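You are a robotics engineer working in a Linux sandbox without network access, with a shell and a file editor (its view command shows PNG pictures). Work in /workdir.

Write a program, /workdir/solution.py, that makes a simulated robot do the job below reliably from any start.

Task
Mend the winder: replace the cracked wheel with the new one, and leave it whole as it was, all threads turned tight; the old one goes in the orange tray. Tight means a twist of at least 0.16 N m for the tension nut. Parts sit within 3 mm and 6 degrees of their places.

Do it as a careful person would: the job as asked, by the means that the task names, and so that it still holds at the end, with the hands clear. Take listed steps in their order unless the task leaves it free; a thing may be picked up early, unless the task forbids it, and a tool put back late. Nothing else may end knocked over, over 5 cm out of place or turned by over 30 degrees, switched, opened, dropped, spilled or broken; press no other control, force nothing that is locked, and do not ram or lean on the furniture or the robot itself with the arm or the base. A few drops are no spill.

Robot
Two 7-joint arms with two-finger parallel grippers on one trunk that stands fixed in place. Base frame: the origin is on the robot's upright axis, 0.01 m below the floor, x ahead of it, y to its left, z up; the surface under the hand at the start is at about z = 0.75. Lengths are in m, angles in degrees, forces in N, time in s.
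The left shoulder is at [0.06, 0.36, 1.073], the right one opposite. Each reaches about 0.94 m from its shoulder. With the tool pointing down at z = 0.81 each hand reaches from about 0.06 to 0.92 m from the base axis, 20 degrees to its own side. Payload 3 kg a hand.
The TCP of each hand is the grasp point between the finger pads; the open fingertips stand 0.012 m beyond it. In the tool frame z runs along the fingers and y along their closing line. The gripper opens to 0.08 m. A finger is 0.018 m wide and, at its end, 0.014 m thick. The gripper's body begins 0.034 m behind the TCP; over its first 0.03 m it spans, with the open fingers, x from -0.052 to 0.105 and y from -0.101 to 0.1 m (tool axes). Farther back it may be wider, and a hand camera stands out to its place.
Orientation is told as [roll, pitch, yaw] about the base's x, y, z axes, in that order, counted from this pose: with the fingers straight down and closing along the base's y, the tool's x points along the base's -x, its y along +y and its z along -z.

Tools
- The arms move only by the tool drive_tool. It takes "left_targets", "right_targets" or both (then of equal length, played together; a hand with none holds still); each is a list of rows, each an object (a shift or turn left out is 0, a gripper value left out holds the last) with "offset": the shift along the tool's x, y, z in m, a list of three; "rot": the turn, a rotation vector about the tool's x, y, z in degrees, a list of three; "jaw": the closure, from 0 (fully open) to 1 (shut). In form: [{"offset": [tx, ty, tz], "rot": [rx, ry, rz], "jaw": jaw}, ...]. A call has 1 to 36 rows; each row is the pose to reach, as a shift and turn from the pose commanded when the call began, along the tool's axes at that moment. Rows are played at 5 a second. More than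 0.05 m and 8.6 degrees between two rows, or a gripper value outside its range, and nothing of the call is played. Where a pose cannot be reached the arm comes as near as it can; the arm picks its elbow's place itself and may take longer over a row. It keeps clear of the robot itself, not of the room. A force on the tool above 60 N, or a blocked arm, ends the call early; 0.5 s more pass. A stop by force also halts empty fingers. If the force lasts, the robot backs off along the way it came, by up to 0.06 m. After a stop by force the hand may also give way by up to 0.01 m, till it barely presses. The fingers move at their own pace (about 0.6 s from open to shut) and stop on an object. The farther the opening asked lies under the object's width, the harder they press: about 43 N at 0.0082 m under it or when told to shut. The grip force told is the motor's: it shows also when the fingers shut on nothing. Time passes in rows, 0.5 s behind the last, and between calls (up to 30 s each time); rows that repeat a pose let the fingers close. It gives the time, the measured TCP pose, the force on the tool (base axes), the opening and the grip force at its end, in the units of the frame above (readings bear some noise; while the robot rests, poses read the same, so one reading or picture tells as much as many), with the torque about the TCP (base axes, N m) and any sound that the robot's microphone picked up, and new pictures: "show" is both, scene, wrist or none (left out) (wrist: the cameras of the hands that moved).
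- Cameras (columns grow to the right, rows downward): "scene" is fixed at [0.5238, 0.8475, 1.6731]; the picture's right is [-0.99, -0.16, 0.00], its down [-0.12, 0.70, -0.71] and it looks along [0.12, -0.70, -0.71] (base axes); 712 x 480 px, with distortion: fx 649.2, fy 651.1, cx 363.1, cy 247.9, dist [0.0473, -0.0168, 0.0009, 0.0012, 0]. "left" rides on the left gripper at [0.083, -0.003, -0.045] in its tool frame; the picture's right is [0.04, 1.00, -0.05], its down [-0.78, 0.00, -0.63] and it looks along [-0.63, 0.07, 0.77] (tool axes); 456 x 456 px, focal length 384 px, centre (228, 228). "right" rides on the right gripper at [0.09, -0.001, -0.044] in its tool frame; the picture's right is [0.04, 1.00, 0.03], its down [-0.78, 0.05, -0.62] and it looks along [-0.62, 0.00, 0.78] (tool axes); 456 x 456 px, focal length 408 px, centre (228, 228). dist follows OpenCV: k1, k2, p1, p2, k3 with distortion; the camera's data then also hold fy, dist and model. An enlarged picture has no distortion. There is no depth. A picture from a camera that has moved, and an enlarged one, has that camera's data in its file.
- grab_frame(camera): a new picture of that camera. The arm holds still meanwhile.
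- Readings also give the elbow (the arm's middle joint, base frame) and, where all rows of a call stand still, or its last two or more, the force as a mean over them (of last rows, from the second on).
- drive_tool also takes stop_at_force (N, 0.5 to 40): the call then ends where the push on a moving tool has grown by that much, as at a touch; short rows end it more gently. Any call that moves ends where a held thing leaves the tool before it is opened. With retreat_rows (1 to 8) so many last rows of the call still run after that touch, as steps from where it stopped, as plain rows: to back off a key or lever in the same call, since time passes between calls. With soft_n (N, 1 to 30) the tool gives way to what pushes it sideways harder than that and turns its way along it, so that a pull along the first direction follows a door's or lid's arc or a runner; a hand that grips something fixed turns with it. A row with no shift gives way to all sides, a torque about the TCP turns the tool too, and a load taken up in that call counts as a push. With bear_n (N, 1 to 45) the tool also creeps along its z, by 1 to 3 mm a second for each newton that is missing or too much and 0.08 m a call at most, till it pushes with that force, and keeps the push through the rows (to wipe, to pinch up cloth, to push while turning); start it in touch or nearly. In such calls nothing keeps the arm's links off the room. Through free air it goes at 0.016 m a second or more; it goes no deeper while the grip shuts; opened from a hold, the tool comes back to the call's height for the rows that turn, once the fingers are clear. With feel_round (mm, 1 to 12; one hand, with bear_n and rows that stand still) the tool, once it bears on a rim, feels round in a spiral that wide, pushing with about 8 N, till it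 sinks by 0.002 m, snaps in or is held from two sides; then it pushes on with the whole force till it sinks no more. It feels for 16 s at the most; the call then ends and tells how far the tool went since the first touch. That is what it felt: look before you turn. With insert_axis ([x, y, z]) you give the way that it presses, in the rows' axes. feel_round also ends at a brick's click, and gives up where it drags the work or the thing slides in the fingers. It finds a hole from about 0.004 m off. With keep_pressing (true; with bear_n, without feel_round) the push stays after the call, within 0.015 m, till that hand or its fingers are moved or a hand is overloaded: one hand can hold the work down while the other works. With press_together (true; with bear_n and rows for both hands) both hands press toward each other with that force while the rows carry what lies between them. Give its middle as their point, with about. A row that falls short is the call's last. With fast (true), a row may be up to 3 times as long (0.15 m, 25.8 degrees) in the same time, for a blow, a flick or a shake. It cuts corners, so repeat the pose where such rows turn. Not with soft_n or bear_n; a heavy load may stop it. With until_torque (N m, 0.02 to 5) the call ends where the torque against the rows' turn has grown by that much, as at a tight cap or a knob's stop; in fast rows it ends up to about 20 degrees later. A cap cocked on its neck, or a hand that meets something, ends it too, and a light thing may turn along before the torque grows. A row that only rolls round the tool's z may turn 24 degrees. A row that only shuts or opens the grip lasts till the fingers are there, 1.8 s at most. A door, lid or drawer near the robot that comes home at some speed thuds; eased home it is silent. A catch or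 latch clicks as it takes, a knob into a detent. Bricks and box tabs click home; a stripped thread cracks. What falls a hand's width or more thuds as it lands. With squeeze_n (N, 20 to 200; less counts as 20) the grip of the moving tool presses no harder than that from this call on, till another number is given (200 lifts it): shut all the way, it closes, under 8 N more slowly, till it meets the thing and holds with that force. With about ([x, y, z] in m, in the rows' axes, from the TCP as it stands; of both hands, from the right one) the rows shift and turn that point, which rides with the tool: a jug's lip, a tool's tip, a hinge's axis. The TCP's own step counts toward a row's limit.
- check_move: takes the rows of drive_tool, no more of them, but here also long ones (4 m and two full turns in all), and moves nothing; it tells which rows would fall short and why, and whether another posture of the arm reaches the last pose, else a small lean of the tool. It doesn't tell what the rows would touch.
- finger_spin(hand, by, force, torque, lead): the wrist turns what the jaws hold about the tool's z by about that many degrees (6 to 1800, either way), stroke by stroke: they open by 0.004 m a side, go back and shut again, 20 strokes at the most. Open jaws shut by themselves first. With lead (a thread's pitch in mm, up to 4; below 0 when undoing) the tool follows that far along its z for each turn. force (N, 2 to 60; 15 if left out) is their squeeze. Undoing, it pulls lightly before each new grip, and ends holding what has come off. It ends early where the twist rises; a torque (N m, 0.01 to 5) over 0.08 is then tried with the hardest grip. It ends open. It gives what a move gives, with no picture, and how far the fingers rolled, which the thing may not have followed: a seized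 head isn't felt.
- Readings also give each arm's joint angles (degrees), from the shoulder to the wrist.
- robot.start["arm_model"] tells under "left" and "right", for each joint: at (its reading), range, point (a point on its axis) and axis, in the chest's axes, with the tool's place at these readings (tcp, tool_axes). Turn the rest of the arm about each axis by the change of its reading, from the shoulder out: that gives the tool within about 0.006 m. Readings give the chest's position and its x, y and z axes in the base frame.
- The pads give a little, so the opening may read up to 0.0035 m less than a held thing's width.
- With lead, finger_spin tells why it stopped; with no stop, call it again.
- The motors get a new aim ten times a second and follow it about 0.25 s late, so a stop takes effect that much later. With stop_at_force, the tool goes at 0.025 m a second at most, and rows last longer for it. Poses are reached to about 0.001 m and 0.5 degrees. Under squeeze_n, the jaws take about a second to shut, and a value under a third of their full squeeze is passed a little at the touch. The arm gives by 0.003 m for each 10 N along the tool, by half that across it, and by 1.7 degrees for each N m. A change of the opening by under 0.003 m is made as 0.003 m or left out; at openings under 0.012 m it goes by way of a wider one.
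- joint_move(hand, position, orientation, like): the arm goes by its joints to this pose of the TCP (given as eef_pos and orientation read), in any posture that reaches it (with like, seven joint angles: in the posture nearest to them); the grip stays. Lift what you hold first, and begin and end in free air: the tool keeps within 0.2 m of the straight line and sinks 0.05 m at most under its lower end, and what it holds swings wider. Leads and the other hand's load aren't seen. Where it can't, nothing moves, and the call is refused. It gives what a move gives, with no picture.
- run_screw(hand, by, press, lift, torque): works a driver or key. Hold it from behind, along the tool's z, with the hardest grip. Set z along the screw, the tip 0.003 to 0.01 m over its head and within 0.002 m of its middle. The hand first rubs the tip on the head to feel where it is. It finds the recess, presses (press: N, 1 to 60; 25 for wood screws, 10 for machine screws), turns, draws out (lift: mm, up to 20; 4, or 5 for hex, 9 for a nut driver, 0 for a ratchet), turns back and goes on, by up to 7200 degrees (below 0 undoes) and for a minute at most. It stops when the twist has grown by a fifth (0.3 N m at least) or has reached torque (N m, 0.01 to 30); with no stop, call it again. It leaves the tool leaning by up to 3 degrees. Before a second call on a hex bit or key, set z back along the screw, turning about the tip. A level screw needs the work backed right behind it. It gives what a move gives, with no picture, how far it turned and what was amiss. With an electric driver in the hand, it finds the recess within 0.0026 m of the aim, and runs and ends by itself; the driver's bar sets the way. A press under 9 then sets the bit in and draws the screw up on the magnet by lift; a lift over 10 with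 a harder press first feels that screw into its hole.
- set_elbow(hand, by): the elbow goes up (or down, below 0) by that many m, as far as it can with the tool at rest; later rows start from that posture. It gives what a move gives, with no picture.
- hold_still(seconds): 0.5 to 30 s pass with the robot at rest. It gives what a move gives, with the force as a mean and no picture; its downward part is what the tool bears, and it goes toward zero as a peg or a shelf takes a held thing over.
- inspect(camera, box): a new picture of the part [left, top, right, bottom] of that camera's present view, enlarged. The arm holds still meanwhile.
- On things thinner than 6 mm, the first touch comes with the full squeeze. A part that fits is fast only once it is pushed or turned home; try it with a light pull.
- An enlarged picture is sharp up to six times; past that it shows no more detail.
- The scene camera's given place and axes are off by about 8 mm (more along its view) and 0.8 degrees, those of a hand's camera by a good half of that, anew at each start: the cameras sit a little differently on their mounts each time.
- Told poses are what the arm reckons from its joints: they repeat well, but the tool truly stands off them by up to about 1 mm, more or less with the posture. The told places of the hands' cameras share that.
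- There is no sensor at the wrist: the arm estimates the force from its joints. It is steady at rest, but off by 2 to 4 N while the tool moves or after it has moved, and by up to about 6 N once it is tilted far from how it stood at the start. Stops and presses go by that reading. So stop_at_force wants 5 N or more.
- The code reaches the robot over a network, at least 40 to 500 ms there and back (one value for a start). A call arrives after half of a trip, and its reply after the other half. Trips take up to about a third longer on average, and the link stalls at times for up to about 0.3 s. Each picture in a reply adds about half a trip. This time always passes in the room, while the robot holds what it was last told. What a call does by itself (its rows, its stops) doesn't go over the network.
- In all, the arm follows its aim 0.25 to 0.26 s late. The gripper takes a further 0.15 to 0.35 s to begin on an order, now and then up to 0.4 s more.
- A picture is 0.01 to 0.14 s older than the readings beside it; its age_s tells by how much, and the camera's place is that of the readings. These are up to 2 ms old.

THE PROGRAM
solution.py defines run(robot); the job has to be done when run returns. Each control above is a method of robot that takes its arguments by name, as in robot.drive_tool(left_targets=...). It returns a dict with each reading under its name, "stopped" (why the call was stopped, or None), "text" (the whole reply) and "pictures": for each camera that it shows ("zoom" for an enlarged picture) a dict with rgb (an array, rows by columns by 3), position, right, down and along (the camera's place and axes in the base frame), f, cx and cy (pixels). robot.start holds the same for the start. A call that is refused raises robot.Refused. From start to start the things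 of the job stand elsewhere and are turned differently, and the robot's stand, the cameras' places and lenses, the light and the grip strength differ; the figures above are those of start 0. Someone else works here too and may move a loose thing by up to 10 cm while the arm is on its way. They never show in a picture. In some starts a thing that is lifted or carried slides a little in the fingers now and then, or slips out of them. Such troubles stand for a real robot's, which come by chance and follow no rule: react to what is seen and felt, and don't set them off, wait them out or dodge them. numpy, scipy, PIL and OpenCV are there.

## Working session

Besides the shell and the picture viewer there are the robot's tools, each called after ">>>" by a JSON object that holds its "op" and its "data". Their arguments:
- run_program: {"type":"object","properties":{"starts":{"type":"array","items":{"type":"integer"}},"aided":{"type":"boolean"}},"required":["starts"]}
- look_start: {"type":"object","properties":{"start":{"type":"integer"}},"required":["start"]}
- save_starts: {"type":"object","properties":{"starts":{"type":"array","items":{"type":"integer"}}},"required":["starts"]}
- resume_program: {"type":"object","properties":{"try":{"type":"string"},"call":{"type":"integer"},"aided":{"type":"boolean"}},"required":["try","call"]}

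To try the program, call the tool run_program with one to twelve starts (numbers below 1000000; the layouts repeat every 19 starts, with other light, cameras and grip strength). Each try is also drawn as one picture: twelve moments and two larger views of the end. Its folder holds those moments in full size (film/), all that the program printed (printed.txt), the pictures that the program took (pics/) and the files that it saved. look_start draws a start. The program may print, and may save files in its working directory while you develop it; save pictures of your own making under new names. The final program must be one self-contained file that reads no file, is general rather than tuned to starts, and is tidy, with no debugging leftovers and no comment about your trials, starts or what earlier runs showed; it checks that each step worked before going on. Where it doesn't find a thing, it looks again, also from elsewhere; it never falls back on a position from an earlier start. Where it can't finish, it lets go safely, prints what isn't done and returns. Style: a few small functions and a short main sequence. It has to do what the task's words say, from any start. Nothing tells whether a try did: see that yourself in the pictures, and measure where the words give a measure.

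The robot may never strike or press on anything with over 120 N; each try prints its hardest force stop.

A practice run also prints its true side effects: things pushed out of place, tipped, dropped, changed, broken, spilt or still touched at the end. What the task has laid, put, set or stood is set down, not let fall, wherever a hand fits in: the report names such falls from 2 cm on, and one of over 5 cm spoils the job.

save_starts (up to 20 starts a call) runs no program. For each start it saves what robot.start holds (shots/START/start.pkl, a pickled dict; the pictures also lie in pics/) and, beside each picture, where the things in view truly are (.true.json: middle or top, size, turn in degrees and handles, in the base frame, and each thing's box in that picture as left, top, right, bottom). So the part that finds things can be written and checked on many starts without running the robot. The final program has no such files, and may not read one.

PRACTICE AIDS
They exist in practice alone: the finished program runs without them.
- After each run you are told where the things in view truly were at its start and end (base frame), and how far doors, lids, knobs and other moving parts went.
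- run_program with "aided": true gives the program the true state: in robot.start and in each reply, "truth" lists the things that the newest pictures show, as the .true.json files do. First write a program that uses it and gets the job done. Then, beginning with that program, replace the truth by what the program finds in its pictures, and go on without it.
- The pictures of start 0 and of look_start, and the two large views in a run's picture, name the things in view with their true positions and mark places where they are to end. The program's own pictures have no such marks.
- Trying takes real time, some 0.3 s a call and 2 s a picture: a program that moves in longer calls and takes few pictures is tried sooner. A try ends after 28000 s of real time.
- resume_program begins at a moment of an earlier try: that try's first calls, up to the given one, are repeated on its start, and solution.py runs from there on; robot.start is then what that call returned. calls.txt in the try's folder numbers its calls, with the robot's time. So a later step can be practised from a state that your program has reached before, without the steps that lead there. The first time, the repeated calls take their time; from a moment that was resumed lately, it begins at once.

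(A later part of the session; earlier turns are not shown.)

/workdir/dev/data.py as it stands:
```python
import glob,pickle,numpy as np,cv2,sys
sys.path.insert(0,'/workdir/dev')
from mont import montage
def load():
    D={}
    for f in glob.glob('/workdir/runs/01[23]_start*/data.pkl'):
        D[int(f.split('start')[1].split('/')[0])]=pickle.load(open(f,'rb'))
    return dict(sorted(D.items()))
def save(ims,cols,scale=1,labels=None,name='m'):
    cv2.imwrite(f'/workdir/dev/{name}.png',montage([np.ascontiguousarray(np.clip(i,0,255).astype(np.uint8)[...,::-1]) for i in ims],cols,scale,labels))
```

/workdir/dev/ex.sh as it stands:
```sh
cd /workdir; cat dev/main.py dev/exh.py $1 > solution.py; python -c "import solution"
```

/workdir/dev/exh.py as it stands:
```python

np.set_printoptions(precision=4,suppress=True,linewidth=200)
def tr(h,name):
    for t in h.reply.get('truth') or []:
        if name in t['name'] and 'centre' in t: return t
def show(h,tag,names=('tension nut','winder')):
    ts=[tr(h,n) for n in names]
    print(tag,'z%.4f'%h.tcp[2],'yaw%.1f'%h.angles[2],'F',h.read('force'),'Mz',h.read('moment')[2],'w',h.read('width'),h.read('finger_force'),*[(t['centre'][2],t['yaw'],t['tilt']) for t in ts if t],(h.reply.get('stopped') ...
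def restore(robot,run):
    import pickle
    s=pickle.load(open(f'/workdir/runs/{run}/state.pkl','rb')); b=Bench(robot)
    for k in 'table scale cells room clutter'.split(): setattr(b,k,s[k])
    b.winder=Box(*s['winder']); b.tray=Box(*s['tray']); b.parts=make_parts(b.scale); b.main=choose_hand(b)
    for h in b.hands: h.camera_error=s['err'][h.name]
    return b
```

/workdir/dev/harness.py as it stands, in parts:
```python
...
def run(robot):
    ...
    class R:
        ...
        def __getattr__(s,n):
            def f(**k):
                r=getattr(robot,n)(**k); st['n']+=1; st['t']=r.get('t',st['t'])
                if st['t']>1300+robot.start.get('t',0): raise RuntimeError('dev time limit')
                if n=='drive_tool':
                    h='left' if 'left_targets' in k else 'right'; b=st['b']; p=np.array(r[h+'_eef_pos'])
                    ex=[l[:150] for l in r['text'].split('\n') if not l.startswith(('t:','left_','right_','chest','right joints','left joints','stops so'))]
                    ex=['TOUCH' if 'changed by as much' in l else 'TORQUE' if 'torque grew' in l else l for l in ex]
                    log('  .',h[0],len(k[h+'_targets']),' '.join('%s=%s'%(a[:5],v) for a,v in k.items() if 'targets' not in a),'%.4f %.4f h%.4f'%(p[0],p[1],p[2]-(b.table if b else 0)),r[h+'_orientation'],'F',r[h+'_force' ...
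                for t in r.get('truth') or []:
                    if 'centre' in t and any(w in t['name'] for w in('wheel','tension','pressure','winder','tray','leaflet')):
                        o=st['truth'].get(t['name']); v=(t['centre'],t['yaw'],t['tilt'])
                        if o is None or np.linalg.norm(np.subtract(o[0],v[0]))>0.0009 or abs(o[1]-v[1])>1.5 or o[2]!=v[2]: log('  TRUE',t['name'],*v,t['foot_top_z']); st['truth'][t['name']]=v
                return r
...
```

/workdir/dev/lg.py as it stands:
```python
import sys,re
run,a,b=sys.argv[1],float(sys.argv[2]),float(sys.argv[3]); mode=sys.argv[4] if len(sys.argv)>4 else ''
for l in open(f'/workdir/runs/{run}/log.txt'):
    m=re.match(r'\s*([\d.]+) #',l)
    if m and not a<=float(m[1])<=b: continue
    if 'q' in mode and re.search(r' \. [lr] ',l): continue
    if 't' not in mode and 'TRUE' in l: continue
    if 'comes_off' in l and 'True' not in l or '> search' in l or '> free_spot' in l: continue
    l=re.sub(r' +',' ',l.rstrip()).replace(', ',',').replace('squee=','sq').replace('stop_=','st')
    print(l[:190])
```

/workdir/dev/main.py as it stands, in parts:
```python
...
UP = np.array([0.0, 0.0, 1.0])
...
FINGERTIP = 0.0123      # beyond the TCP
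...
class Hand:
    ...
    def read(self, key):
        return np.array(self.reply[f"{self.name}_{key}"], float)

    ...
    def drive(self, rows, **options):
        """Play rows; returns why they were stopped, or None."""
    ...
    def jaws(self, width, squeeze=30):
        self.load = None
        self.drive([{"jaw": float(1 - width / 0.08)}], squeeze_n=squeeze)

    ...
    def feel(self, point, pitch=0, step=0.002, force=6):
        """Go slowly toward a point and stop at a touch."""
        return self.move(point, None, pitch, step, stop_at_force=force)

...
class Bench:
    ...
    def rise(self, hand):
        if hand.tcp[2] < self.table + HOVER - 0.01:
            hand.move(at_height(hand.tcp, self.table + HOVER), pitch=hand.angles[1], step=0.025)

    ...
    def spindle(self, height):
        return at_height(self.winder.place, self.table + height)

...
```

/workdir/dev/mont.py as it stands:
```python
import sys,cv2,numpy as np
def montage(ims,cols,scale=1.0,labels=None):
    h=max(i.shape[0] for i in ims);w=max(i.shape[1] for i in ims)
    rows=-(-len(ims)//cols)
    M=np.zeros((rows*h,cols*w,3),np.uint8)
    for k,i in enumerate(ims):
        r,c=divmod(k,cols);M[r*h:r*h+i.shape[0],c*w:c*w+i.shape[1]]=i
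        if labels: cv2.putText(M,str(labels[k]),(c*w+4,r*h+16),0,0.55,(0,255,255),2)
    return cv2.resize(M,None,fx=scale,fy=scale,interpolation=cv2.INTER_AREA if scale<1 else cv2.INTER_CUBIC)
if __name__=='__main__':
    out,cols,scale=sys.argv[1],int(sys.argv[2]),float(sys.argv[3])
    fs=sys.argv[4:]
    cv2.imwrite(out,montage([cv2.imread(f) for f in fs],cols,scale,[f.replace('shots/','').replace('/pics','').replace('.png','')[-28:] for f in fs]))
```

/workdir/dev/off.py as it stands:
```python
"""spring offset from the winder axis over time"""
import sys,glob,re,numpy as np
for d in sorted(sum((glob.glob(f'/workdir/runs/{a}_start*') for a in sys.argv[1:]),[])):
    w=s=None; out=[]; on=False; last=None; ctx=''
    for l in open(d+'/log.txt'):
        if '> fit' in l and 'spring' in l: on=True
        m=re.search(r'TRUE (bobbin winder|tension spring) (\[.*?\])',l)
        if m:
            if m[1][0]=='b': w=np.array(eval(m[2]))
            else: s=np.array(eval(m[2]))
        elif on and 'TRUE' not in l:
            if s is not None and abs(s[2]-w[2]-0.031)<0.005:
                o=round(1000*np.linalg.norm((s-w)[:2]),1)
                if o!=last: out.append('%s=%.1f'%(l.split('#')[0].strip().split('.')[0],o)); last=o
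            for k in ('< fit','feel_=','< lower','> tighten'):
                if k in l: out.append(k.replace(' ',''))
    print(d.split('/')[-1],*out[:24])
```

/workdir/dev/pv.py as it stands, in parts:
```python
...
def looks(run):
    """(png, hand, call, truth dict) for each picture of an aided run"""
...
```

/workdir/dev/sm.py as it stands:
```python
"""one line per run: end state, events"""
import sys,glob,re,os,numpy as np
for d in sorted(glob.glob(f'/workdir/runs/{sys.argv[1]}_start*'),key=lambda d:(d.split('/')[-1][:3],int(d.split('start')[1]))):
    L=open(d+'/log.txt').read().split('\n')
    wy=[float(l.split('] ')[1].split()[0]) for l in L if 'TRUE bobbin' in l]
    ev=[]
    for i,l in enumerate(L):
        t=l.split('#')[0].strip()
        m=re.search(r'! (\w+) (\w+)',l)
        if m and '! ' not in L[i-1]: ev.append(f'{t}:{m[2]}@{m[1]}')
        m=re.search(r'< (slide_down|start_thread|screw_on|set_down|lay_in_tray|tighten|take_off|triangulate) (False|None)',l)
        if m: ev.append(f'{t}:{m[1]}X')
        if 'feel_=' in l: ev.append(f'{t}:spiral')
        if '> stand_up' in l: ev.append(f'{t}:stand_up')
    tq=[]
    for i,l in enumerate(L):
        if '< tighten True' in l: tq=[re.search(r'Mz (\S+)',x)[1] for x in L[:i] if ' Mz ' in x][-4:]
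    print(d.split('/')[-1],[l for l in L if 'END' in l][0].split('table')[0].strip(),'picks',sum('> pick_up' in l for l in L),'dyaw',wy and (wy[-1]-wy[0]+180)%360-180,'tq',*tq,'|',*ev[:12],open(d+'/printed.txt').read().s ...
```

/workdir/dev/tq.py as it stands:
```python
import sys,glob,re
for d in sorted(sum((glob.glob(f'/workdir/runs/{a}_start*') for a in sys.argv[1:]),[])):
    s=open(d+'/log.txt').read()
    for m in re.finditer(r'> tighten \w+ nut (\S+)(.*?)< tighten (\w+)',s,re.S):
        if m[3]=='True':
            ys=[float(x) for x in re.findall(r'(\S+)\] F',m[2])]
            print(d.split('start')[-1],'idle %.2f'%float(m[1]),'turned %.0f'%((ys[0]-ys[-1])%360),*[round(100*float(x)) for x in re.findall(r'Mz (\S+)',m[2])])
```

```bash
cd /workdir; python dev/sm.py 023 | cut -c1-300; python dev/tq.py 023; python dev/off.py 023 | grep "t47" | cut -c1-300; python dev/lg.py 023_start42 380 560 qt | cut -c1-140 | head -70
```

```text
023_start11 771.4 #374  END cpu 9 picks 7 dyaw 0.0 tq -0.04 -0.03 0.04 0.39 | 
023_start13 541.3 #291  END cpu 10 picks 10 dyaw 0.0 tq | 457.8:Slipped@slide_down 511.8:stand_up 541.3:TypeError@stand_up Traceback (most recent call last):
  File "<frozen runpy>", line 203, in _run_module_as_main
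  File "<frozen runpy>", line 88, in _run_code
  File "/o
023_start16 737.0 #336  END cpu 9 picks 6 dyaw -1.0 tq -0.12 -0.12 -0.12 0.4 | 372.4:spiral 637.3:tightenX 
023_start19 666.9 #353  END cpu 9 picks 7 dyaw -1.0 tq 0.09 0.14 0.26 0.48 | 607.6:tightenX 
023_start40 684.8 #329  END cpu 8 picks 5 dyaw 0.0 tq 0.06 0.06 0.05 0.33 | 362.6:spiral 560.6:tightenX 
023_start41 695.4 #330  END cpu 9 picks 6 dyaw 0.0 tq -0.06 -0.04 0.21 0.54 | 
023_start42 739.0 #494  END cpu 15 picks 30 dyaw 0.0 tq | 378.0:Slipped@pick_up 431.1:stand_up 432.6:Slipped@set_down 730.0:Failed@bring Stopped: the tension spring could not be brought to its place. Not done: refit the spring, screw the nut tight.
023_start43 840.9 #401  END cpu 8 picks 6 dyaw 0.0 tq -0.06 0.14 0.3 0.38 | 411.6:spiral 563.4:tightenX 611.8:tightenX 659.4:tightenX 761.9:tightenX 
023_start44 714.0 #357  END cpu 8 picks 4 dyaw -1.0 tq 0.01 0.26 0.39 0.52 | 583.5:tightenX 685.5:tightenX 
023_start45 711.8 #372  END cpu 8 picks 4 dyaw 4.0 tq 0.04 0.32 0.41 0.49 | 482.9:tightenX 531.9:tightenX 557.7:tightenX 
023_start46 824.3 #405  END cpu 8 picks 5 dyaw 0.0 tq 0.11 0.13 0.19 0.4 | 385.0:spiral 424.9:spiral 611.1:tightenX 641.4:tightenX 694.0:tightenX 726.0:tightenX 787.7:tightenX 
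023_start47 835.9 #358  END cpu 9 picks 6 dyaw -5.0 tq 0.46 0.29 0.37 0.44 | 458.7:spiral 728.9:tightenX 
11 idle -0.07 turned 1 -3 4 39
16 idle -0.05 turned 1 -12 -12 40
19 idle -0.00 turned 2 9 14 26 48
40 idle -0.09 turned 1 6 5 33
41 idle 0.02 turned 2 -6 -4 21 54
43 idle -0.02 turned 4 -6 -6 14 30 38
44 idle 0.04 turned 3 -1 1 26 39 52
45 idle 0.07 turned 8 8 8 17 21 4 32 41 49
46 idle -0.06 turned 2 11 13 19 40
47 idle 0.11 turned 7 2 1 34 46 29 37 44
023_start47 530=2.2 537=2.0 544=0.0 <fit 576=1.0 582=0.0 585=1.0 585=0.0 604=1.0 609=0.0 610=1.0 614=0.0 631=1.0 633=0.0 651=1.0 658=0.0 675=1.0 685=0.0 >tighten 715=1.0 724=1.4 725=1.0 726=0.0 752=1.0
381.3 #220 < search ([ 0.4709 -0.0281 0.7436] 0.01578 0.991 light 1)
381.3 #220 < pick_up None
381.3 #220 > pick_up disc[ 0.4709 -0.0281 0.7356] left
384.0 #223 < search ([ 0.4707 -0.0281 0.7436] 0.01578 0.9794 light 1)
394.8 #229 TRUE pressure disc [0.469,-0.028,0.87] -45.0 0 [0.866,0.874]
394.8 #229 < pick_up left
394.8 #229 > slide_down left disc[ 0.4707 -0.0281 0.7356]
396.4 #230 TRUE pressure disc [0.591,-0.003,0.931] -16.0 1 [0.927,0.935]
396.4 #231 TRUE pressure disc [0.592,-0.003,0.931] -16.0 1 [0.927,0.935]
396.4 #231 < search ([0.6178 0.0126 0.7808] 30.47 [0.0902 0.1903])
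397.8 #232 TRUE pressure disc [0.617,0.011,0.869] -16.0 0 [0.865,0.873]
405.3 #233 TRUE pressure disc [0.617,0.012,0.804] -16.0 0 [0.8,0.808]
406.5 #234 < slide_down True
406.5 #234 < bring None
406.5 #234 > bring spring[0.7 0.178 0.7356] fit_spring
406.5 #234 > pick_up spring[0.7 0.178 0.7356] left
410.9 #238 < search ([0.6994 0.1782 0.7537] 125 (0.01771 0.02585))
413.8 #240 TRUE tension spring [0.718,0.245,0.745] -87.0 0 [0.736,0.754]
413.8 #241 < pick_up None
413.8 #241 > pick_up spring[0.6994 0.1782 0.7356] left
417.1 #245 < search ([0.7183 0.246 0.7537] 35 (0.02849 0.01639))
417.1 #245 < pick_up None
417.1 #245 > pick_up spring[0.7183 0.246 0.7356] left
418.6 #246 TRUE leaflet [0.789,0.677,0.863] -81.0 0 [0.736,0.991]
419.4 #247 TRUE leaflet [0.936,0.056,0.863] -62.0 0 [0.736,0.991]
419.4 #247 TRUE leaflet [0.789,0.677,0.863] -81.0 0 [0.736,0.991]
419.4 #248 TRUE leaflet [0.936,0.056,0.863] -62.0 0 [0.736,0.991]
419.4 #248 TRUE leaflet [0.789,0.677,0.863] -81.0 0 [0.736,0.991]
419.4 #248 < search ([0.7183 0.2458 0.7537] 155 (0.01682 0.02404))
420.9 #249 TRUE leaflet [0.936,0.056,0.863] -62.0 0 [0.736,0.991]
420.9 #249 TRUE leaflet [0.789,0.677,0.863] -81.0 0 [0.736,0.991]
422.5 #250 TRUE leaflet [0.936,0.056,0.863] -62.0 0 [0.736,0.991]
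422.5 #250 TRUE leaflet [0.789,0.677,0.863] -81.0 0 [0.736,0.991]
422.5 #251 TRUE leaflet [0.936,0.056,0.863] -62.0 0 [0.736,0.991]
422.5 #251 TRUE leaflet [0.789,0.677,0.863] -81.0 0 [0.736,0.991]
427.9 #252 TRUE leaflet [0.936,0.056,0.863] -62.0 0 [0.736,0.991]
427.9 #252 TRUE leaflet [0.789,0.677,0.863] -81.0 0 [0.736,0.991]
429.1 #253 TRUE leaflet [0.936,0.056,0.863] -62.0 0 [0.736,0.991]
429.1 #253 TRUE leaflet [0.789,0.677,0.863] -81.0 0 [0.736,0.991]
431.1 #254 TRUE tension spring [0.718,0.245,0.874] -102.0 0 [0.865,0.883]
431.1 #254 TRUE leaflet [0.936,0.056,0.863] -62.0 0 [0.736,0.991]
431.1 #254 TRUE leaflet [0.789,0.677,0.863] -81.0 0 [0.736,0.991]
431.1 #254 < pick_up left
431.1 #254 > stand_up left spring[0.7183 0.2458 0.7356]
431.1 #254 < free_spot ([0.708 0.314 0.7356] (0.015 -154.1 0))
431.1 #254 > set_down left spring[0.7183 0.2458 0.7356] [0.708 0.314 0.7356] (0.015 -154.1 0)
432.6 #255 TRUE tension spring [0.853,0.205,0.747] -161.0 90 [0.735,0.758]
432.6 #255 TRUE leaflet [0.936,0.056,0.863] -62.0 0 [0.736,0.991]
432.6 #255 TRUE leaflet [0.789,0.677,0.863] -81.0 0 [0.736,0.991]
432.6 #255 ! set_down Slipped()
432.6 #255 ! stand_up Slipped()
433.8 #256 TRUE tension spring [0.856,0.205,0.747] -149.0 90 [0.735,0.758]
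433.8 #256 TRUE leaflet [0.936,0.056,0.863] -62.0 0 [0.736,0.991]
433.8 #256 TRUE leaflet [0.789,0.677,0.863] -81.0 0 [0.736,0.991]
433.8 #256 > pick_up spring[0.7153 0.2655 0.7356] left
436.0 #257 TRUE leaflet [0.936,0.056,0.863] -62.0 0 [0.736,0.991]
436.0 #257 TRUE leaflet [0.789,0.677,0.863] -81.0 0 [0.736,0.991]
436.8 #258 TRUE leaflet [0.936,0.056,0.863] -62.0 0 [0.736,0.991]
436.8 #258 TRUE leaflet [0.789,0.677,0.863] -81.0 0 [0.736,0.991]
436.8 #259 TRUE leaflet [0.936,0.056,0.863] -62.0 0 [0.736,0.991]
436.8 #259 TRUE leaflet [0.789,0.677,0.863] -81.0 0 [0.736,0.991]
438.4 #260 TRUE leaflet [0.936,0.056,0.863] -62.0 0 [0.736,0.991]
438.4 #261 < search ([0.8576 0.206 0.7537] 100 (0.02702 0.02059))
438.4 #261 < pick_up None
438.4 #261 > pick_up spring[0.8576 0.206 0.7356] left
441.3 #262 TRUE tension spring [0.896,0.164,0.747] -155.0 90 [0.735,0.758]
441.3 #262 TRUE leaflet [0.961,0.0,0.863] -69.0 0 [0.736,0.991]
442.1 #264 < search ([0.8957 0.1617 0.7537] 100 (0.02033 0.0309))
442.1 #264 < pick_up None
442.1 #264 > pick_up spring[0.8957 0.1617 0.7356] left
```

```bash
cd /workdir; sed -i "s/,'tray','leaflet'/,'tray'/" dev/harness.py; sed -i "s/^    if 'q' in mode/    if 'leaflet' in l: continue\n    if 'q' in mode/" dev/lg.py; python dev/lg.py 023_start42 427 475 t | cut -c1-140 | head -50; python dev/lg.py 023_start47 775 840 t | cut -c1-130; ls runs/023_start42/pics | tail -2
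```

```text
427.9 #252 . l 23 st6 0.7180 0.2461 h0.0154 [-0.2,-0.3,-25.1] F [-2.2,-0.7,1.4] Mz 0.01 w 0.0288 0.0
429.1 #253 . l 1 sq30 0.7180 0.2461 h0.0155 [-0.2,-0.3,-25.1] F [-2.1,-0.7,1.4] Mz 0.01 w 0.0159 31.9
431.1 #254 . l 7 0.7182 0.2456 h0.1445 [-0.2,-0.2,-25.0] F [-1.3,-0.6,-1.0] Mz -0.08 w 0.0156 32.3
431.1 #254 TRUE tension spring [0.718,0.245,0.874] -102.0 0 [0.865,0.883]
431.1 #254 < pick_up left
431.1 #254 > stand_up left spring[0.7183 0.2458 0.7356]
431.1 #254 < free_spot ([0.708 0.314 0.7356] (0.015 -154.1 0))
431.1 #254 > set_down left spring[0.7183 0.2458 0.7356] [0.708 0.314 0.7356] (0.015 -154.1 0)
432.6 #255 . l 18 0.7153 0.2651 h0.1446 [0.0,-0.2,-62.0] F [-1.8,-0.6,-1.7] Mz 0.04 w 0.0 25.2 heard: thud stopped in row 5 (left hand): the
432.6 #255 TRUE tension spring [0.853,0.205,0.747] -161.0 90 [0.735,0.758]
432.6 #255 ! set_down Slipped()
432.6 #255 ! stand_up Slipped()
433.8 #256 . l 1 sq30 0.7153 0.2655 h0.1447 [0.0,-0.1,-61.8] F [-1.4,-0.3,-1.3] Mz 0.0 w 0.0291 0.0
433.8 #256 TRUE tension spring [0.856,0.205,0.747] -149.0 90 [0.735,0.758]
433.8 #256 > pick_up spring[0.7153 0.2655 0.7356] left
436.0 #257 . l 8 0.7155 0.2651 h0.1449 [0.1,-0.1,-8.5] F [-2.3,0.0,-1.5] Mz 0.0 w 0.0291 0.1
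436.8 #258 . l 1 sq30 0.7154 0.2651 h0.1447 [0.1,-0.1,-8.6] F [-2.4,0.1,-1.5] Mz -0.03 w 0.0291 0.1
438.4 #260 . l 4 0.7146 0.2654 h0.2608 [-0.2,0.0,-8.5] F [-1.1,-0.1,-0.6] Mz -0.22 w 0.0291 0.1
438.4 #261 < search ([0.8576 0.206 0.7537] 100 (0.02702 0.02059))
438.4 #261 < pick_up None
438.4 #261 > pick_up spring[0.8576 0.206 0.7356] left
441.3 #262 . l 9 0.8463 0.2092 h0.1442 [0.1,0.1,-70.9] F [-0.9,0.0,0.5] Mz -0.23 w 0.0291 0.0
441.3 #262 TRUE tension spring [0.896,0.164,0.747] -155.0 90 [0.735,0.758]
442.1 #263 . l 1 sq30 0.8461 0.2091 h0.1442 [0.1,0.1,-70.8] F [-0.5,-0.2,0.2] Mz -0.3 w 0.0291 0.1
442.1 #264 < search ([0.8957 0.1617 0.7537] 100 (0.02033 0.0309))
442.1 #264 < pick_up None
442.1 #264 > pick_up spring[0.8957 0.1617 0.7356] left
446.7 #265 . l 19 0.8385 0.1757 h0.1454 [0.1,0.0,151.7] F [-2.1,-1.1,-0.5] Mz -0.03 w 0.0291 0.0
446.7 #265 TRUE tension spring [0.89,0.082,0.747] -153.0 90 [0.735,0.758]
447.6 #266 . l 1 sq30 0.8385 0.1757 h0.1453 [0.1,0.0,151.8] F [-2.1,-1.2,-0.5] Mz -0.07 w 0.0291 0.0
449.3 #268 . l 4 0.8301 0.1774 h0.2602 [0.1,0.1,151.8] F [-1.8,-1.0,-0.2] Mz -0.01 w 0.0291 0.0
449.3 #268 TRUE tension spring [0.882,0.075,0.747] -152.0 90 [0.735,0.758]
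452.7 #270 . l 13 0.8344 0.1755 h0.2190 [-0.2,0.1,-118.4] F [-1.2,-1.4,0.0] Mz -0.01 w 0.0291 0.1
452.7 #271 < search ([0.8831 0.0739 0.7537] 130 (0.01703 0.02735))
452.7 #271 < pick_up None
452.7 #271 > pick_up spring[0.8831 0.0739 0.7356] left
454.9 #272 . l 6 0.8155 0.0974 h0.1454 [-0.1,-0.1,-154.1] F [-1.2,0.3,-0.1] Mz -0.02 w 0.0291 0.1
455.8 #273 . l 1 sq30 0.8154 0.0974 h0.1456 [0.0,-0.1,-154.1] F [-1.2,0.3,-0.1] Mz -0.02 w 0.0291 0.0
455.8 #274 < search ([0.883 0.0742 0.7537] 105 (0.01672 0.02202))
457.0 #275 . l 2 0.8163 0.0976 h0.1451 [0.1,0.4,-149.9] F [-2.2,-0.8,-1.3] Mz -0.06 w 0.0291 0.1
459.1 #276 . l 6 0.8741 0.0770 h0.0843 [-0.1,31.3,-150.5] F [-1.6,1.1,0.2] Mz -0.23 w 0.0291 0.0 left hand out of reach,approached as far as
459.1 #276 TRUE tension spring [0.94,0.084,0.747] -160.0 90 [0.735,0.758]
460.7 #278 . l 25 st6 0.8738 0.0774 h0.0762 [0.1,31.4,-150.9] F [-2.0,-1.6,0.4] Mz -0.12 w 0.0291 0.1 TOUCH
460.7 #278 TRUE tension spring [0.941,0.085,0.747] -160.0 90 [0.735,0.758]
461.5 #279 . l 1 sq30 0.8739 0.0770 h0.0771 [0.1,31.9,-150.9] F [-1.3,-0.2,-0.3] Mz -0.09 w 0.0291 0.0
461.5 #279 < pick_up None
461.5 #279 > pick_up spring[0.883 0.0742 0.7356] left
462.9 #280 . l 4 0.8732 0.0779 h0.1447 [0.2,31.9,-150.9] F [-1.6,0.4,0.1] Mz 0.01 w 0.0291 0.1
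464.8 #281 . l 6 0.8158 0.0979 h0.1451 [0.3,0.2,-154.2] F [-2.0,-0.1,-1.3] Mz -0.06 w 0.0291 0.1
465.6 #282 . l 1 sq30 0.8159 0.0976 h0.1452 [0.3,0.2,-154.2] F [-2.5,-0.1,-1.4] Mz -0.11 w 0.0291 0.0
776.1 #331 . r 3 bear_=15 0.6057 0.0066 h0.1038 [0.3,0.0,-146.4] F [-3.4,-2.6,16.8] Mz 0.11 w 0.0262 29.6
776.1 #331 TRUE bobbin winder [0.607,0.007,0.787] -89.0 0 [0.738,0.836]
776.1 #331 TRUE new wheel [0.607,0.007,0.794] 94.0 0 [0.788,0.801]
776.1 #331 TRUE pressure disc [0.607,0.008,0.805] -89.0 0 [0.801,0.809]
776.1 #331 TRUE tension spring [0.607,0.008,0.817] -89.0 0 [0.809,0.826]
776.1 #331 TRUE tension nut [0.607,0.007,0.835] -130.0 0 [0.827,0.842]
784.2 #332 . r 36 until=0.28 0.6075 0.0073 h0.1034 [-0.2,-0.3,33.9] F [2.0,1.9,12.0] Mz 0.07 w 0.0262 29.4
784.2 #332 TRUE bobbin winder [0.606,0.007,0.787] -89.0 0 [0.738,0.836]
784.2 #332 TRUE new wheel [0.606,0.007,0.794] 94.0 0 [0.788,0.801]
784.2 #332 TRUE pressure disc [0.607,0.007,0.805] -89.0 0 [0.801,0.809]
784.2 #332 TRUE tension spring [0.606,0.007,0.817] -90.0 0 [0.809,0.826]
784.2 #332 TRUE tension nut [0.606,0.007,0.834] 50.0 0 [0.827,0.842]
789.3 #333 . r 19 until=0.28 0.6067 0.0057 h0.1033 [0.2,-0.2,-56.1] F [-0.9,-1.8,14.0] Mz 0.12 w 0.0262 29.2
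789.3 #333 TRUE new wheel [0.605,0.007,0.794] 94.0 0 [0.788,0.801]
789.3 #333 TRUE pressure disc [0.606,0.007,0.805] -89.0 0 [0.801,0.809]
789.3 #333 TRUE tension nut [0.606,0.007,0.834] -40.0 0 [0.827,0.841]
791.2 #334 . r 1 sq30 0.6066 0.0057 h0.1033 [0.1,-0.2,-56.1] F [0.1,2.2,1.0] Mz 0.12 w 0.0371 0.1
794.5 #335 . r 12 0.6045 0.0060 h0.0958 [0.2,0.1,-145.8] F [-0.2,0.5,1.3] Mz 0.01 w 0.0371 0.1
795.8 #336 . r 2 0.6057 0.0055 h0.1039 [0.0,0.0,-146.4] F [-0.6,0.0,-0.7] Mz 0.05 w 0.0371 0.1
797.5 #337 . r 1 sq30 0.6056 0.0056 h0.1040 [-0.1,0.0,-146.4] F [-1.3,0.2,-0.1] Mz 0.08 w 0.0258 28.9
797.5 #337 TRUE bobbin winder [0.606,0.006,0.787] -89.0 0 [0.738,0.836]
797.5 #337 TRUE new wheel [0.606,0.006,0.794] 94.0 0 [0.788,0.801]
797.5 #337 TRUE tension nut [0.606,0.006,0.834] -40.0 0 [0.827,0.841]
798.9 #338 . r 3 bear_=15 0.6058 0.0058 h0.1039 [-0.1,0.1,-146.4] F [-4.8,-4.2,16.7] Mz 0.08 w 0.0258 29.1
798.9 #338 TRUE new wheel [0.606,0.007,0.794] 94.0 0 [0.788,0.801]
802.1 #339 . r 36 until=0.28 0.6070 0.0081 h0.1041 [0.0,0.1,170.5] F [0.7,-1.7,1.2] Mz 0.11 w 0.0258 29.0 TORQUE
802.1 #339 TRUE bobbin winder [0.608,0.008,0.787] -91.0 0 [0.738,0.836]
802.1 #339 TRUE new wheel [0.607,0.008,0.794] 93.0 0 [0.788,0.801]
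802.1 #339 TRUE pressure disc [0.608,0.009,0.805] -90.0 0 [0.801,0.809]
802.1 #339 TRUE tension spring [0.607,0.008,0.817] -91.0 0 [0.809,0.826]
802.1 #339 TRUE tension nut [0.608,0.008,0.834] -83.0 0 [0.827,0.841]
803.4 #340 . r 1 sq30 0.6070 0.0081 h0.1041 [0.0,0.1,170.5] F [1.4,-0.4,0.4] Mz 0.16 w 0.0371 0.0
804.7 #341 . r 2 0.6069 0.0073 h0.1035 [0.1,0.1,-145.8] F [-1.9,0.9,1.4] Mz 0.09 w 0.0371 0.1
806.0 #342 . r 2 0.6053 0.0062 h0.1047 [0.1,0.1,-146.1] F [-0.6,1.2,1.5] Mz 0.01 w 0.0371 0.1
807.7 #343 . r 1 sq30 0.6052 0.0062 h0.1046 [0.1,0.1,-146.1] F [-0.6,1.3,1.5] Mz 0.02 w 0.0265 29.1
807.7 #343 > tighten right nut 0.1055
809.3 #344 . r 1 sq200 0.6052 0.0062 h0.1046 [0.1,0.1,-146.1] F [-0.6,1.2,1.4] Mz 0.02 w 0.0265 50.0
810.7 #345 . r 3 bear_=15 0.6054 0.0063 h0.1046 [0.1,0.1,-146.1] F [-4.5,-2.5,16.3] Mz 0.01 w 0.0265 50.0
810.7 #345 TRUE tension spring [0.608,0.009,0.817] -91.0 0 [0.809,0.826]
811.8 #346 . r 1 0.6059 0.0068 h0.1044 [0.0,0.2,-147.3] F [-1.0,-0.6,12.9] Mz 0.34 w 0.0265 49.4
811.8 #346 TRUE bobbin winder [0.609,0.008,0.787] -91.0 0 [0.738,0.836]
811.8 #346 TRUE new wheel [0.608,0.009,0.794] 92.0 0 [0.788,0.801]
811.8 #346 TRUE pressure disc [0.609,0.009,0.805] -91.0 0 [0.801,0.809]
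811.8 #346 TRUE tension nut [0.609,0.008,0.834] -85.0 0 [0.827,0.841]
812.9 #347 . r 1 0.6061 0.0069 h0.1044 [-0.4,0.3,-148.3] F [0.8,0.1,11.9] Mz 0.46 w 0.0265 49.6
814.0 #348 . r 1 0.6060 0.0073 h0.1045 [-0.5,0.2,-149.7] F [-0.2,0.8,11.8] Mz 0.29 w 0.0265 50.1
814.0 #348 TRUE bobbin winder [0.609,0.009,0.787] -93.0 0 [0.738,0.836]
814.0 #348 TRUE new wheel [0.608,0.009,0.794] 90.0 0 [0.788,0.801]
814.0 #348 TRUE pressure disc [0.609,0.01,0.805] -93.0 0 [0.801,0.809]
814.0 #348 TRUE tension spring [0.608,0.01,0.817] -94.0 0 [0.809,0.826]
814.0 #348 TRUE tension nut [0.609,0.009,0.834] -87.0 0 [0.827,0.841]
815.1 #349 . r 1 0.6059 0.0081 h0.1046 [-0.5,0.2,-151.3] F [1.7,1.7,11.1] Mz 0.37 w 0.0265 49.7
815.1 #349 TRUE bobbin winder [0.609,0.01,0.787] -95.0 0 [0.738,0.836]
815.1 #349 TRUE new wheel [0.608,0.01,0.794] 88.0 0 [0.788,0.801]
815.1 #349 TRUE pressure disc [0.609,0.01,0.805] -95.0 0 [0.801,0.809]
815.1 #349 TRUE tension nut [0.609,0.01,0.834] -88.0 0 [0.827,0.841]
816.2 #350 . r 1 0.6057 0.0078 h0.1046 [-0.5,0.2,-152.7] F [-2.1,-0.4,13.6] Mz 0.44 w 0.0265 49.9
816.2 #350 TRUE bobbin winder [0.609,0.009,0.787] -96.0 0 [0.738,0.836]
816.2 #350 TRUE tension spring [0.608,0.01,0.817] -97.0 0 [0.809,0.826]
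816.2 #350 TRUE tension nut [0.609,0.009,0.834] -90.0 0 [0.827,0.841]
816.2 #350 < tighten True
817.9 #351 . r 1 sq30 0.6059 0.0078 h0.1045 [-0.5,0.2,-152.9] F [0.8,0.6,1.1] Mz 0.08 w 0.0374 0.0
819.4 #352 . r 3 0.6049 0.0064 h0.1383 [0.1,-0.2,-153.5] F [0.7,0.3,-0.1] Mz 0.12 w 0.0374 0.1
821.5 #353 . r 1 sq30 0.6049 0.0067 h0.1383 [0.6,-0.1,-153.4] F [1.5,1.1,0.3] Mz 0.14 w 0.0133 0.1
825.2 #354 . r 15 st6 0.6053 0.0062 h0.1154 [0.1,-0.2,-153.4] F [-0.4,0.0,2.2] Mz 0.29 w 0.0133 0.0 TOUCH
825.2 #354 < screw_on True
825.2 #354 < bring None
825.2 #354 > let_go
826.7 #355 . r 1 sq30 0.6053 0.0062 h0.1155 [-0.4,-0.2,-153.4] F [-0.6,2.6,2.3] Mz 0.3 w 0.0235 0.0
826.7 #355 TRUE tension spring [0.611,0.011,0.817] -84.0 0 [0.809,0.826]
828.2 #356 . r 3 0.6055 0.0063 h0.1450 [0.1,-0.2,-153.5] F [0.5,2.0,-0.5] Mz 0.03 w 0.0235 0.1
834.6 #357 . r 27 0.3818 -0.4792 h0.3802 [-0.1,-0.1,-0.3] F [0.8,3.3,-0.1] Mz 0.06 w 0.0235 0.1
835.9 #358 . l 1 sq30 0.3836 0.4789 h0.3802 [-0.2,-0.2,0.3] F [0.1,-1.0,-2.8] Mz -0.08 w 0.0558 0.0
835.9 #358 < let_go None
835.9 #358 END cpu 9 table 0.7382 scale 0.9795 [array([-0.0027,0.003 ,0.005 ]),array([-0.0006,0.0042,-0.0075])] ([0.605 0.0061 0.7
537_left.json
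537_left.png
```

View /workdir/runs/023_start42/film.png

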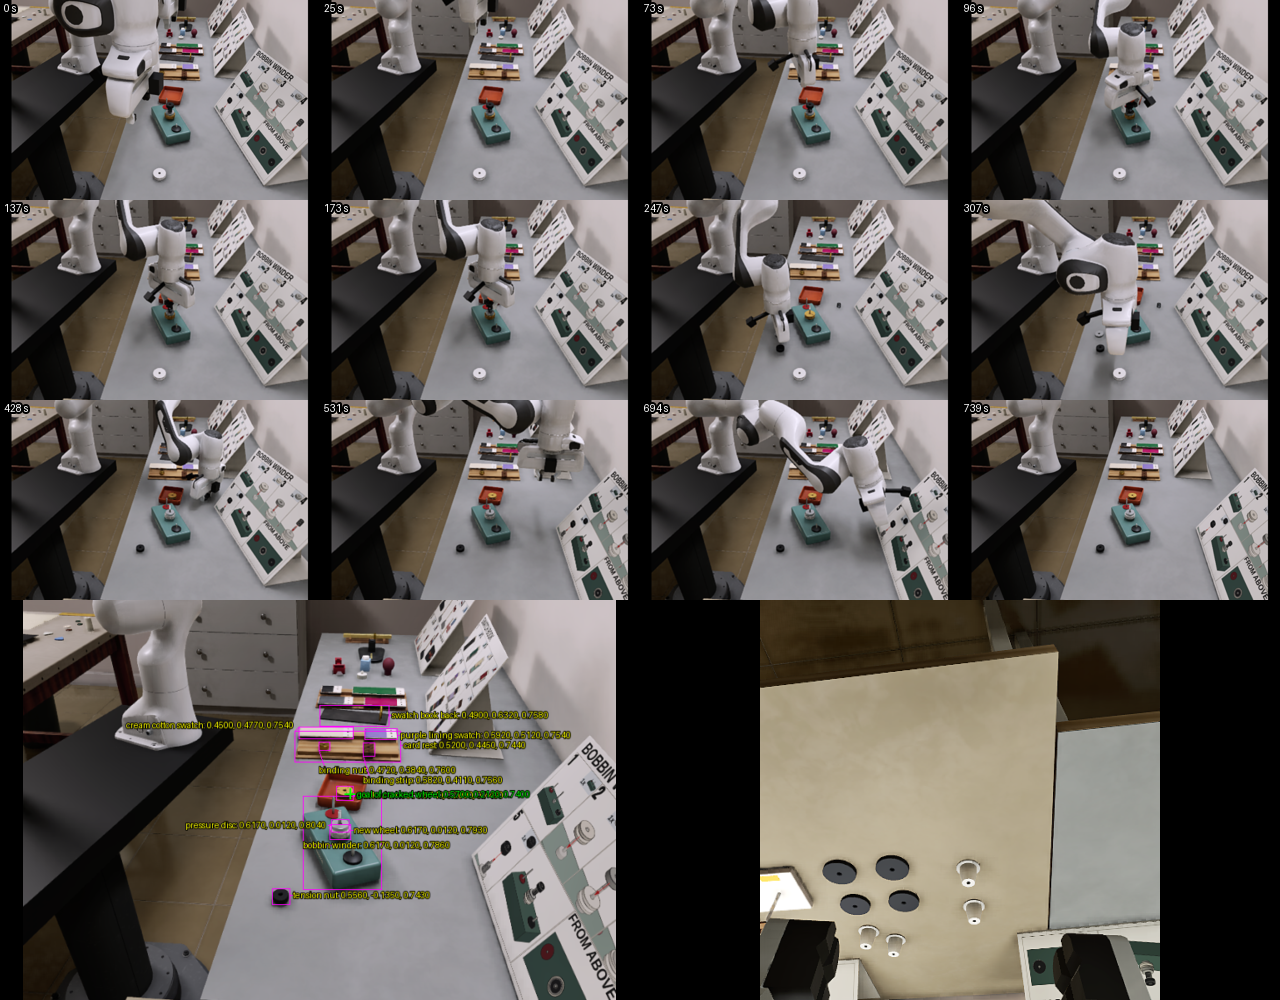

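```bash
cd /workdir; grep "TRUE leaflet" runs/023_start42/log.txt | grep -v "0.789, 0.677" | awk '{k=$5 $6 $8; if(k!=p) print $1,$2,$5,$6,$7,$8,$9; p=k}' | head -20; for f in runs/0{19,22,23}_start*/log.txt; do echo -n "$(basename $(dirname $f)):$(grep "TRUE leaflet" $f | awk '{print $5 $6 $8}' | sort -u | wc -l) "; done; python - <<'E'
import sys; sys.path.insert(0,'/workdir/dev')
from pv import *
from data import save
L=[l for l in looks('023_start42') if 258<=l[2]<=284]
save([np.array(Image.open(l[0]).convert('RGB')) for l in L[:10]],5,0.6,[str(l[2]) for l in L])
E
```

```text
39.2 #28 [0.936, 0.056, 0.863] -62.0 0
441.3 #262 [0.961, 0.0, 0.863] -69.0 0
446.7 #265 [0.964, -0.087, 0.863] -66.0 0
449.3 #268 [0.961, -0.093, 0.863] -65.0 0
459.1 #276 [0.996, -0.094, 0.863] -75.0 0
460.7 #278 [0.998, -0.094, 0.863] -75.0 0
019_start0:1 019_start1:1 019_start2:1 019_start3:1 019_start6:1 019_start7:1 019_start8:1 019_start9:1 022_start10:1 022_start11:1 022_start12:1 022_start13:1 022_start14:1 022_start15:1 022_start16:2 022_start18:1 022_start19:1 022_start21:1 022_start27:1 022_start39:1 023_start11:1 023_start13:1 023_start16:2 023_start19:1 023_start40:1 023_start41:1 023_start42:7 023_start43:1 023_start44:1 023_start45:1 023_start46:1 023_start47:1 
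```

View /workdir/dev/m.png

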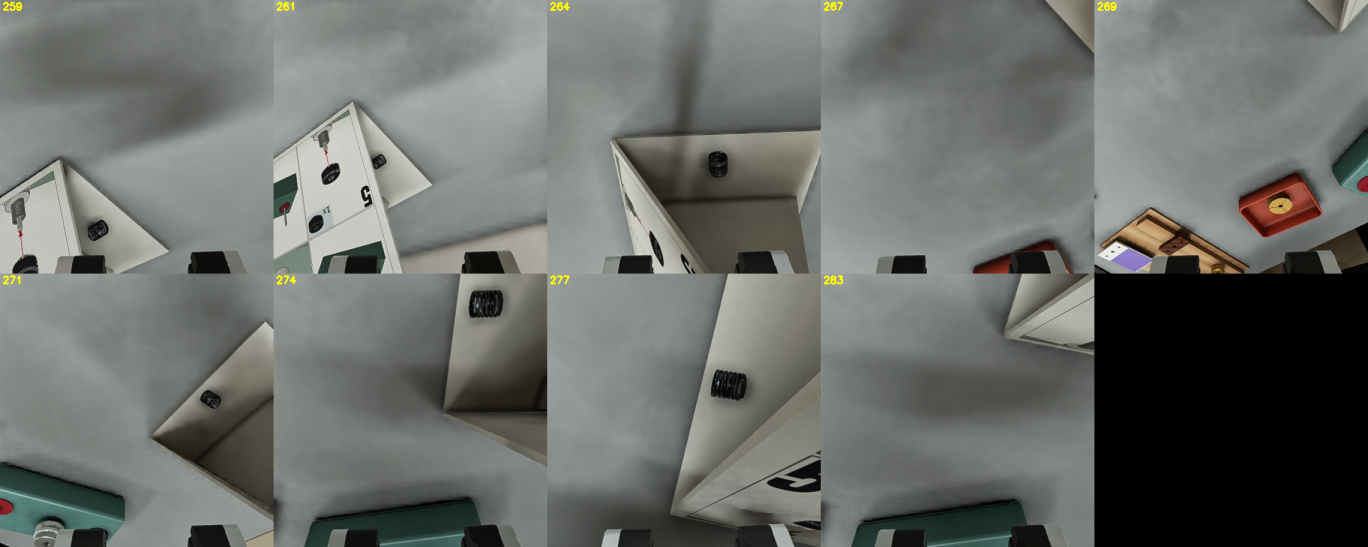

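```bash
cd /workdir; cat > dev/e3.py <<'E'
def run(robot):
    b=restore(robot,'023_start47'); h=b.hands[1]; nut=b.parts.nut
    def sh(tag):
        r=robot.grab_frame(camera='scene'); r2=robot.grab_frame(camera='right')
        T={t['name']:t for t in r['truth']+r2['truth']}
        print(tag,h.tcp,h.read('force'),[(T[n]['centre'],T[n]['yaw'],T[n]['tilt']) for n in ('bobbin winder','tension spring','tension nut') if n in T])
    h.drive([{"jaw":float(1-.0374/.08)}],squeeze_n=30); sh('open')
    b.rise(h); sh('rise')
    h.jaws(nut.radius); sh('jaws')
    top=b.spindle(nut.seat+nut.height+FINGERTIP)
    h.feel(top-0.003*UP); sh('touch')
    h.jaws(0.0235); sh('open')
    b.rise(h); sh('rise')
    for k in range(4):
        robot.hold_still(seconds=5); sh('wait')
E
sh dev/ex.sh dev/e3.py
```

```text
(no output)
```

>>> {"op": "resume_program", "data": {"try": "023_start47", "call": 350, "aided": true}}

```text
start 47: the program ran to its end; ended at 863 s after 30 calls; force stops 0; side effects: none; picture: runs/024_start47/film.png
truly, at the start (base frame, m): bobbin winder middle [0.603, 0.007, 0.787], turned -91.0 degrees; new wheel middle [0.634, -0.146, 0.744], turned -168.0 degrees; pressure disc middle [0.603, 0.007, 0.805], turned -91.0 degrees; tension spring middle [0.603, 0.007, 0.817], turned -91.0 degrees; tension nut middle [0.603, 0.007, 0.834], turned -91.0 degrees; cracked wheel middle [0.603, 0.007, 0.794], turned -91.0 degrees; orange tray top [0.639, 0.209, 0.742], turned -74.0 degrees; binding nut middle [0.604, 0.432, 0.762], turned -107.0 degrees; orange tray middle [0.639, 0.209, 0.75], turned -74.0 degrees; binding strip middle [0.713, 0.398, 0.759], turned -107.0 degrees; card rest middle [0.676, 0.454, 0.746], turned -107.0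 degrees; leaflet middle [0.879, 0.054, 0.875], turned -93.0 degrees; cream cotton swatch middle [0.63, 0.514, 0.756], turned -107.0 degrees; cone holder middle [0.7, -0.514, 0.755], turned -101.0 degrees; purple lining swatch middle [0.771, 0.47, 0.756], turned -107.0 degrees
truly, at the end (base frame, m): bobbin winder middle [0.609, 0.009, 0.787], turned -97.0 degrees; new wheel middle [0.608, 0.01, 0.794], turned 87.0 degrees; pressure disc middle [0.609, 0.01, 0.805], turned -96.0 degrees; tension spring middle [0.608, 0.01, 0.817], turned -97.0 degrees; tension nut middle [0.609, 0.009, 0.834], turned -90.0 degrees; orange tray top [0.64, 0.209, 0.742], turned -74.0 degrees; orange tray middle [0.64, 0.209, 0.75], turned -74.0 degrees; leaflet middle [0.879, 0.054, 0.875], turned -93.0 degrees; binding nut middle [0.604, 0.432, 0.762], turned -107.0 degrees; binding strip middle [0.713, 0.398, 0.759], turned -107.0 degrees; cream cotton swatch middle [0.63, 0.514, 0.756], turned -107.0 degrees
open [0.6058 0.0077 0.8426] [1.  0.5 1.2] [([0.609, 0.009, 0.787], -97.0, 0), ([0.608, 0.01, 0.817], -97.0, 0), ([0.609, 0.009, 0.834], -90.0, 0)]
rise [0.605  0.0069 0.8768] [ 0.3  2.5 -0.5] [([0.609, 0.009, 0.787], -97.0, 0), ([0.608, 0.01, 0.817], -97.0, 0), ([0.609, 0.009, 0.834], -90.0, 0)]
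jaws [0.6049 0.0072 0.8768] [-0.1  2.2 -0.5] [([0.609, 0.009, 0.787], -97.0, 0), ([0.608, 0.01, 0.817], -97.0, 0), ([0.609, 0.009, 0.834], -90.0, 0)]
touch [0.605  0.0056 0.8538] [0.6 1.5 1.1] [([0.609, 0.009, 0.787], -97.0, 0), ([0.608, 0.01, 0.817], -97.0, 0), ([0.609, 0.009, 0.834], -90.0, 0)]
open [0.605  0.0056 0.8537] [0.8 1.6 1. ] [([0.609, 0.009, 0.787], -97.0, 0), ([0.608, 0.01, 0.817], -97.0, 0), ([0.609, 0.009, 0.834], -90.0, 0)]
rise [0.6048 0.0058 0.8833] [-0.2  0.1 -2.2] [([0.609, 0.009, 0.787], -97.0, 0), ([0.608, 0.01, 0.817], -97.0, 0), ([0.609, 0.009, 0.834], -90.0, 0)]
wait [0.6048 0.0058 0.8833] [-0.2  0.1 -2.2] [([0.609, 0.009, 0.787], -97.0, 0), ([0.608, 0.01, 0.817], -97.0, 0), ([0.609, 0.009, 0.834], -90.0, 0)]
wait [0.6048 0.0058 0.8833] [-0.2  0.1 -2.2] [([0.609, 0.009, 0.787], -97.0, 0), ([0.608, 0.01, 0.817], -97.0, 0), ([0.609, 0.009, 0.834], -90.0, 0)]
wait [0.6048 0.0058 0.8833] [-0.2  0.1 -2.2] [([0.609, 0.009, 0.787], -97.0, 0), ([0.608, 0.01, 0.817], -97.0, 0), ([0.609, 0.009, 0.834], -90.0, 0)]
wait [0.6048 0.0058 0.8833] [-0.2  0.1 -2.2] [([0.609, 0.009, 0.787], -97.0, 0), ([0.608, 0.01, 0.817], -97.0, 0), ([0.609, 0.009, 0.834], -90.0, 0)]
```

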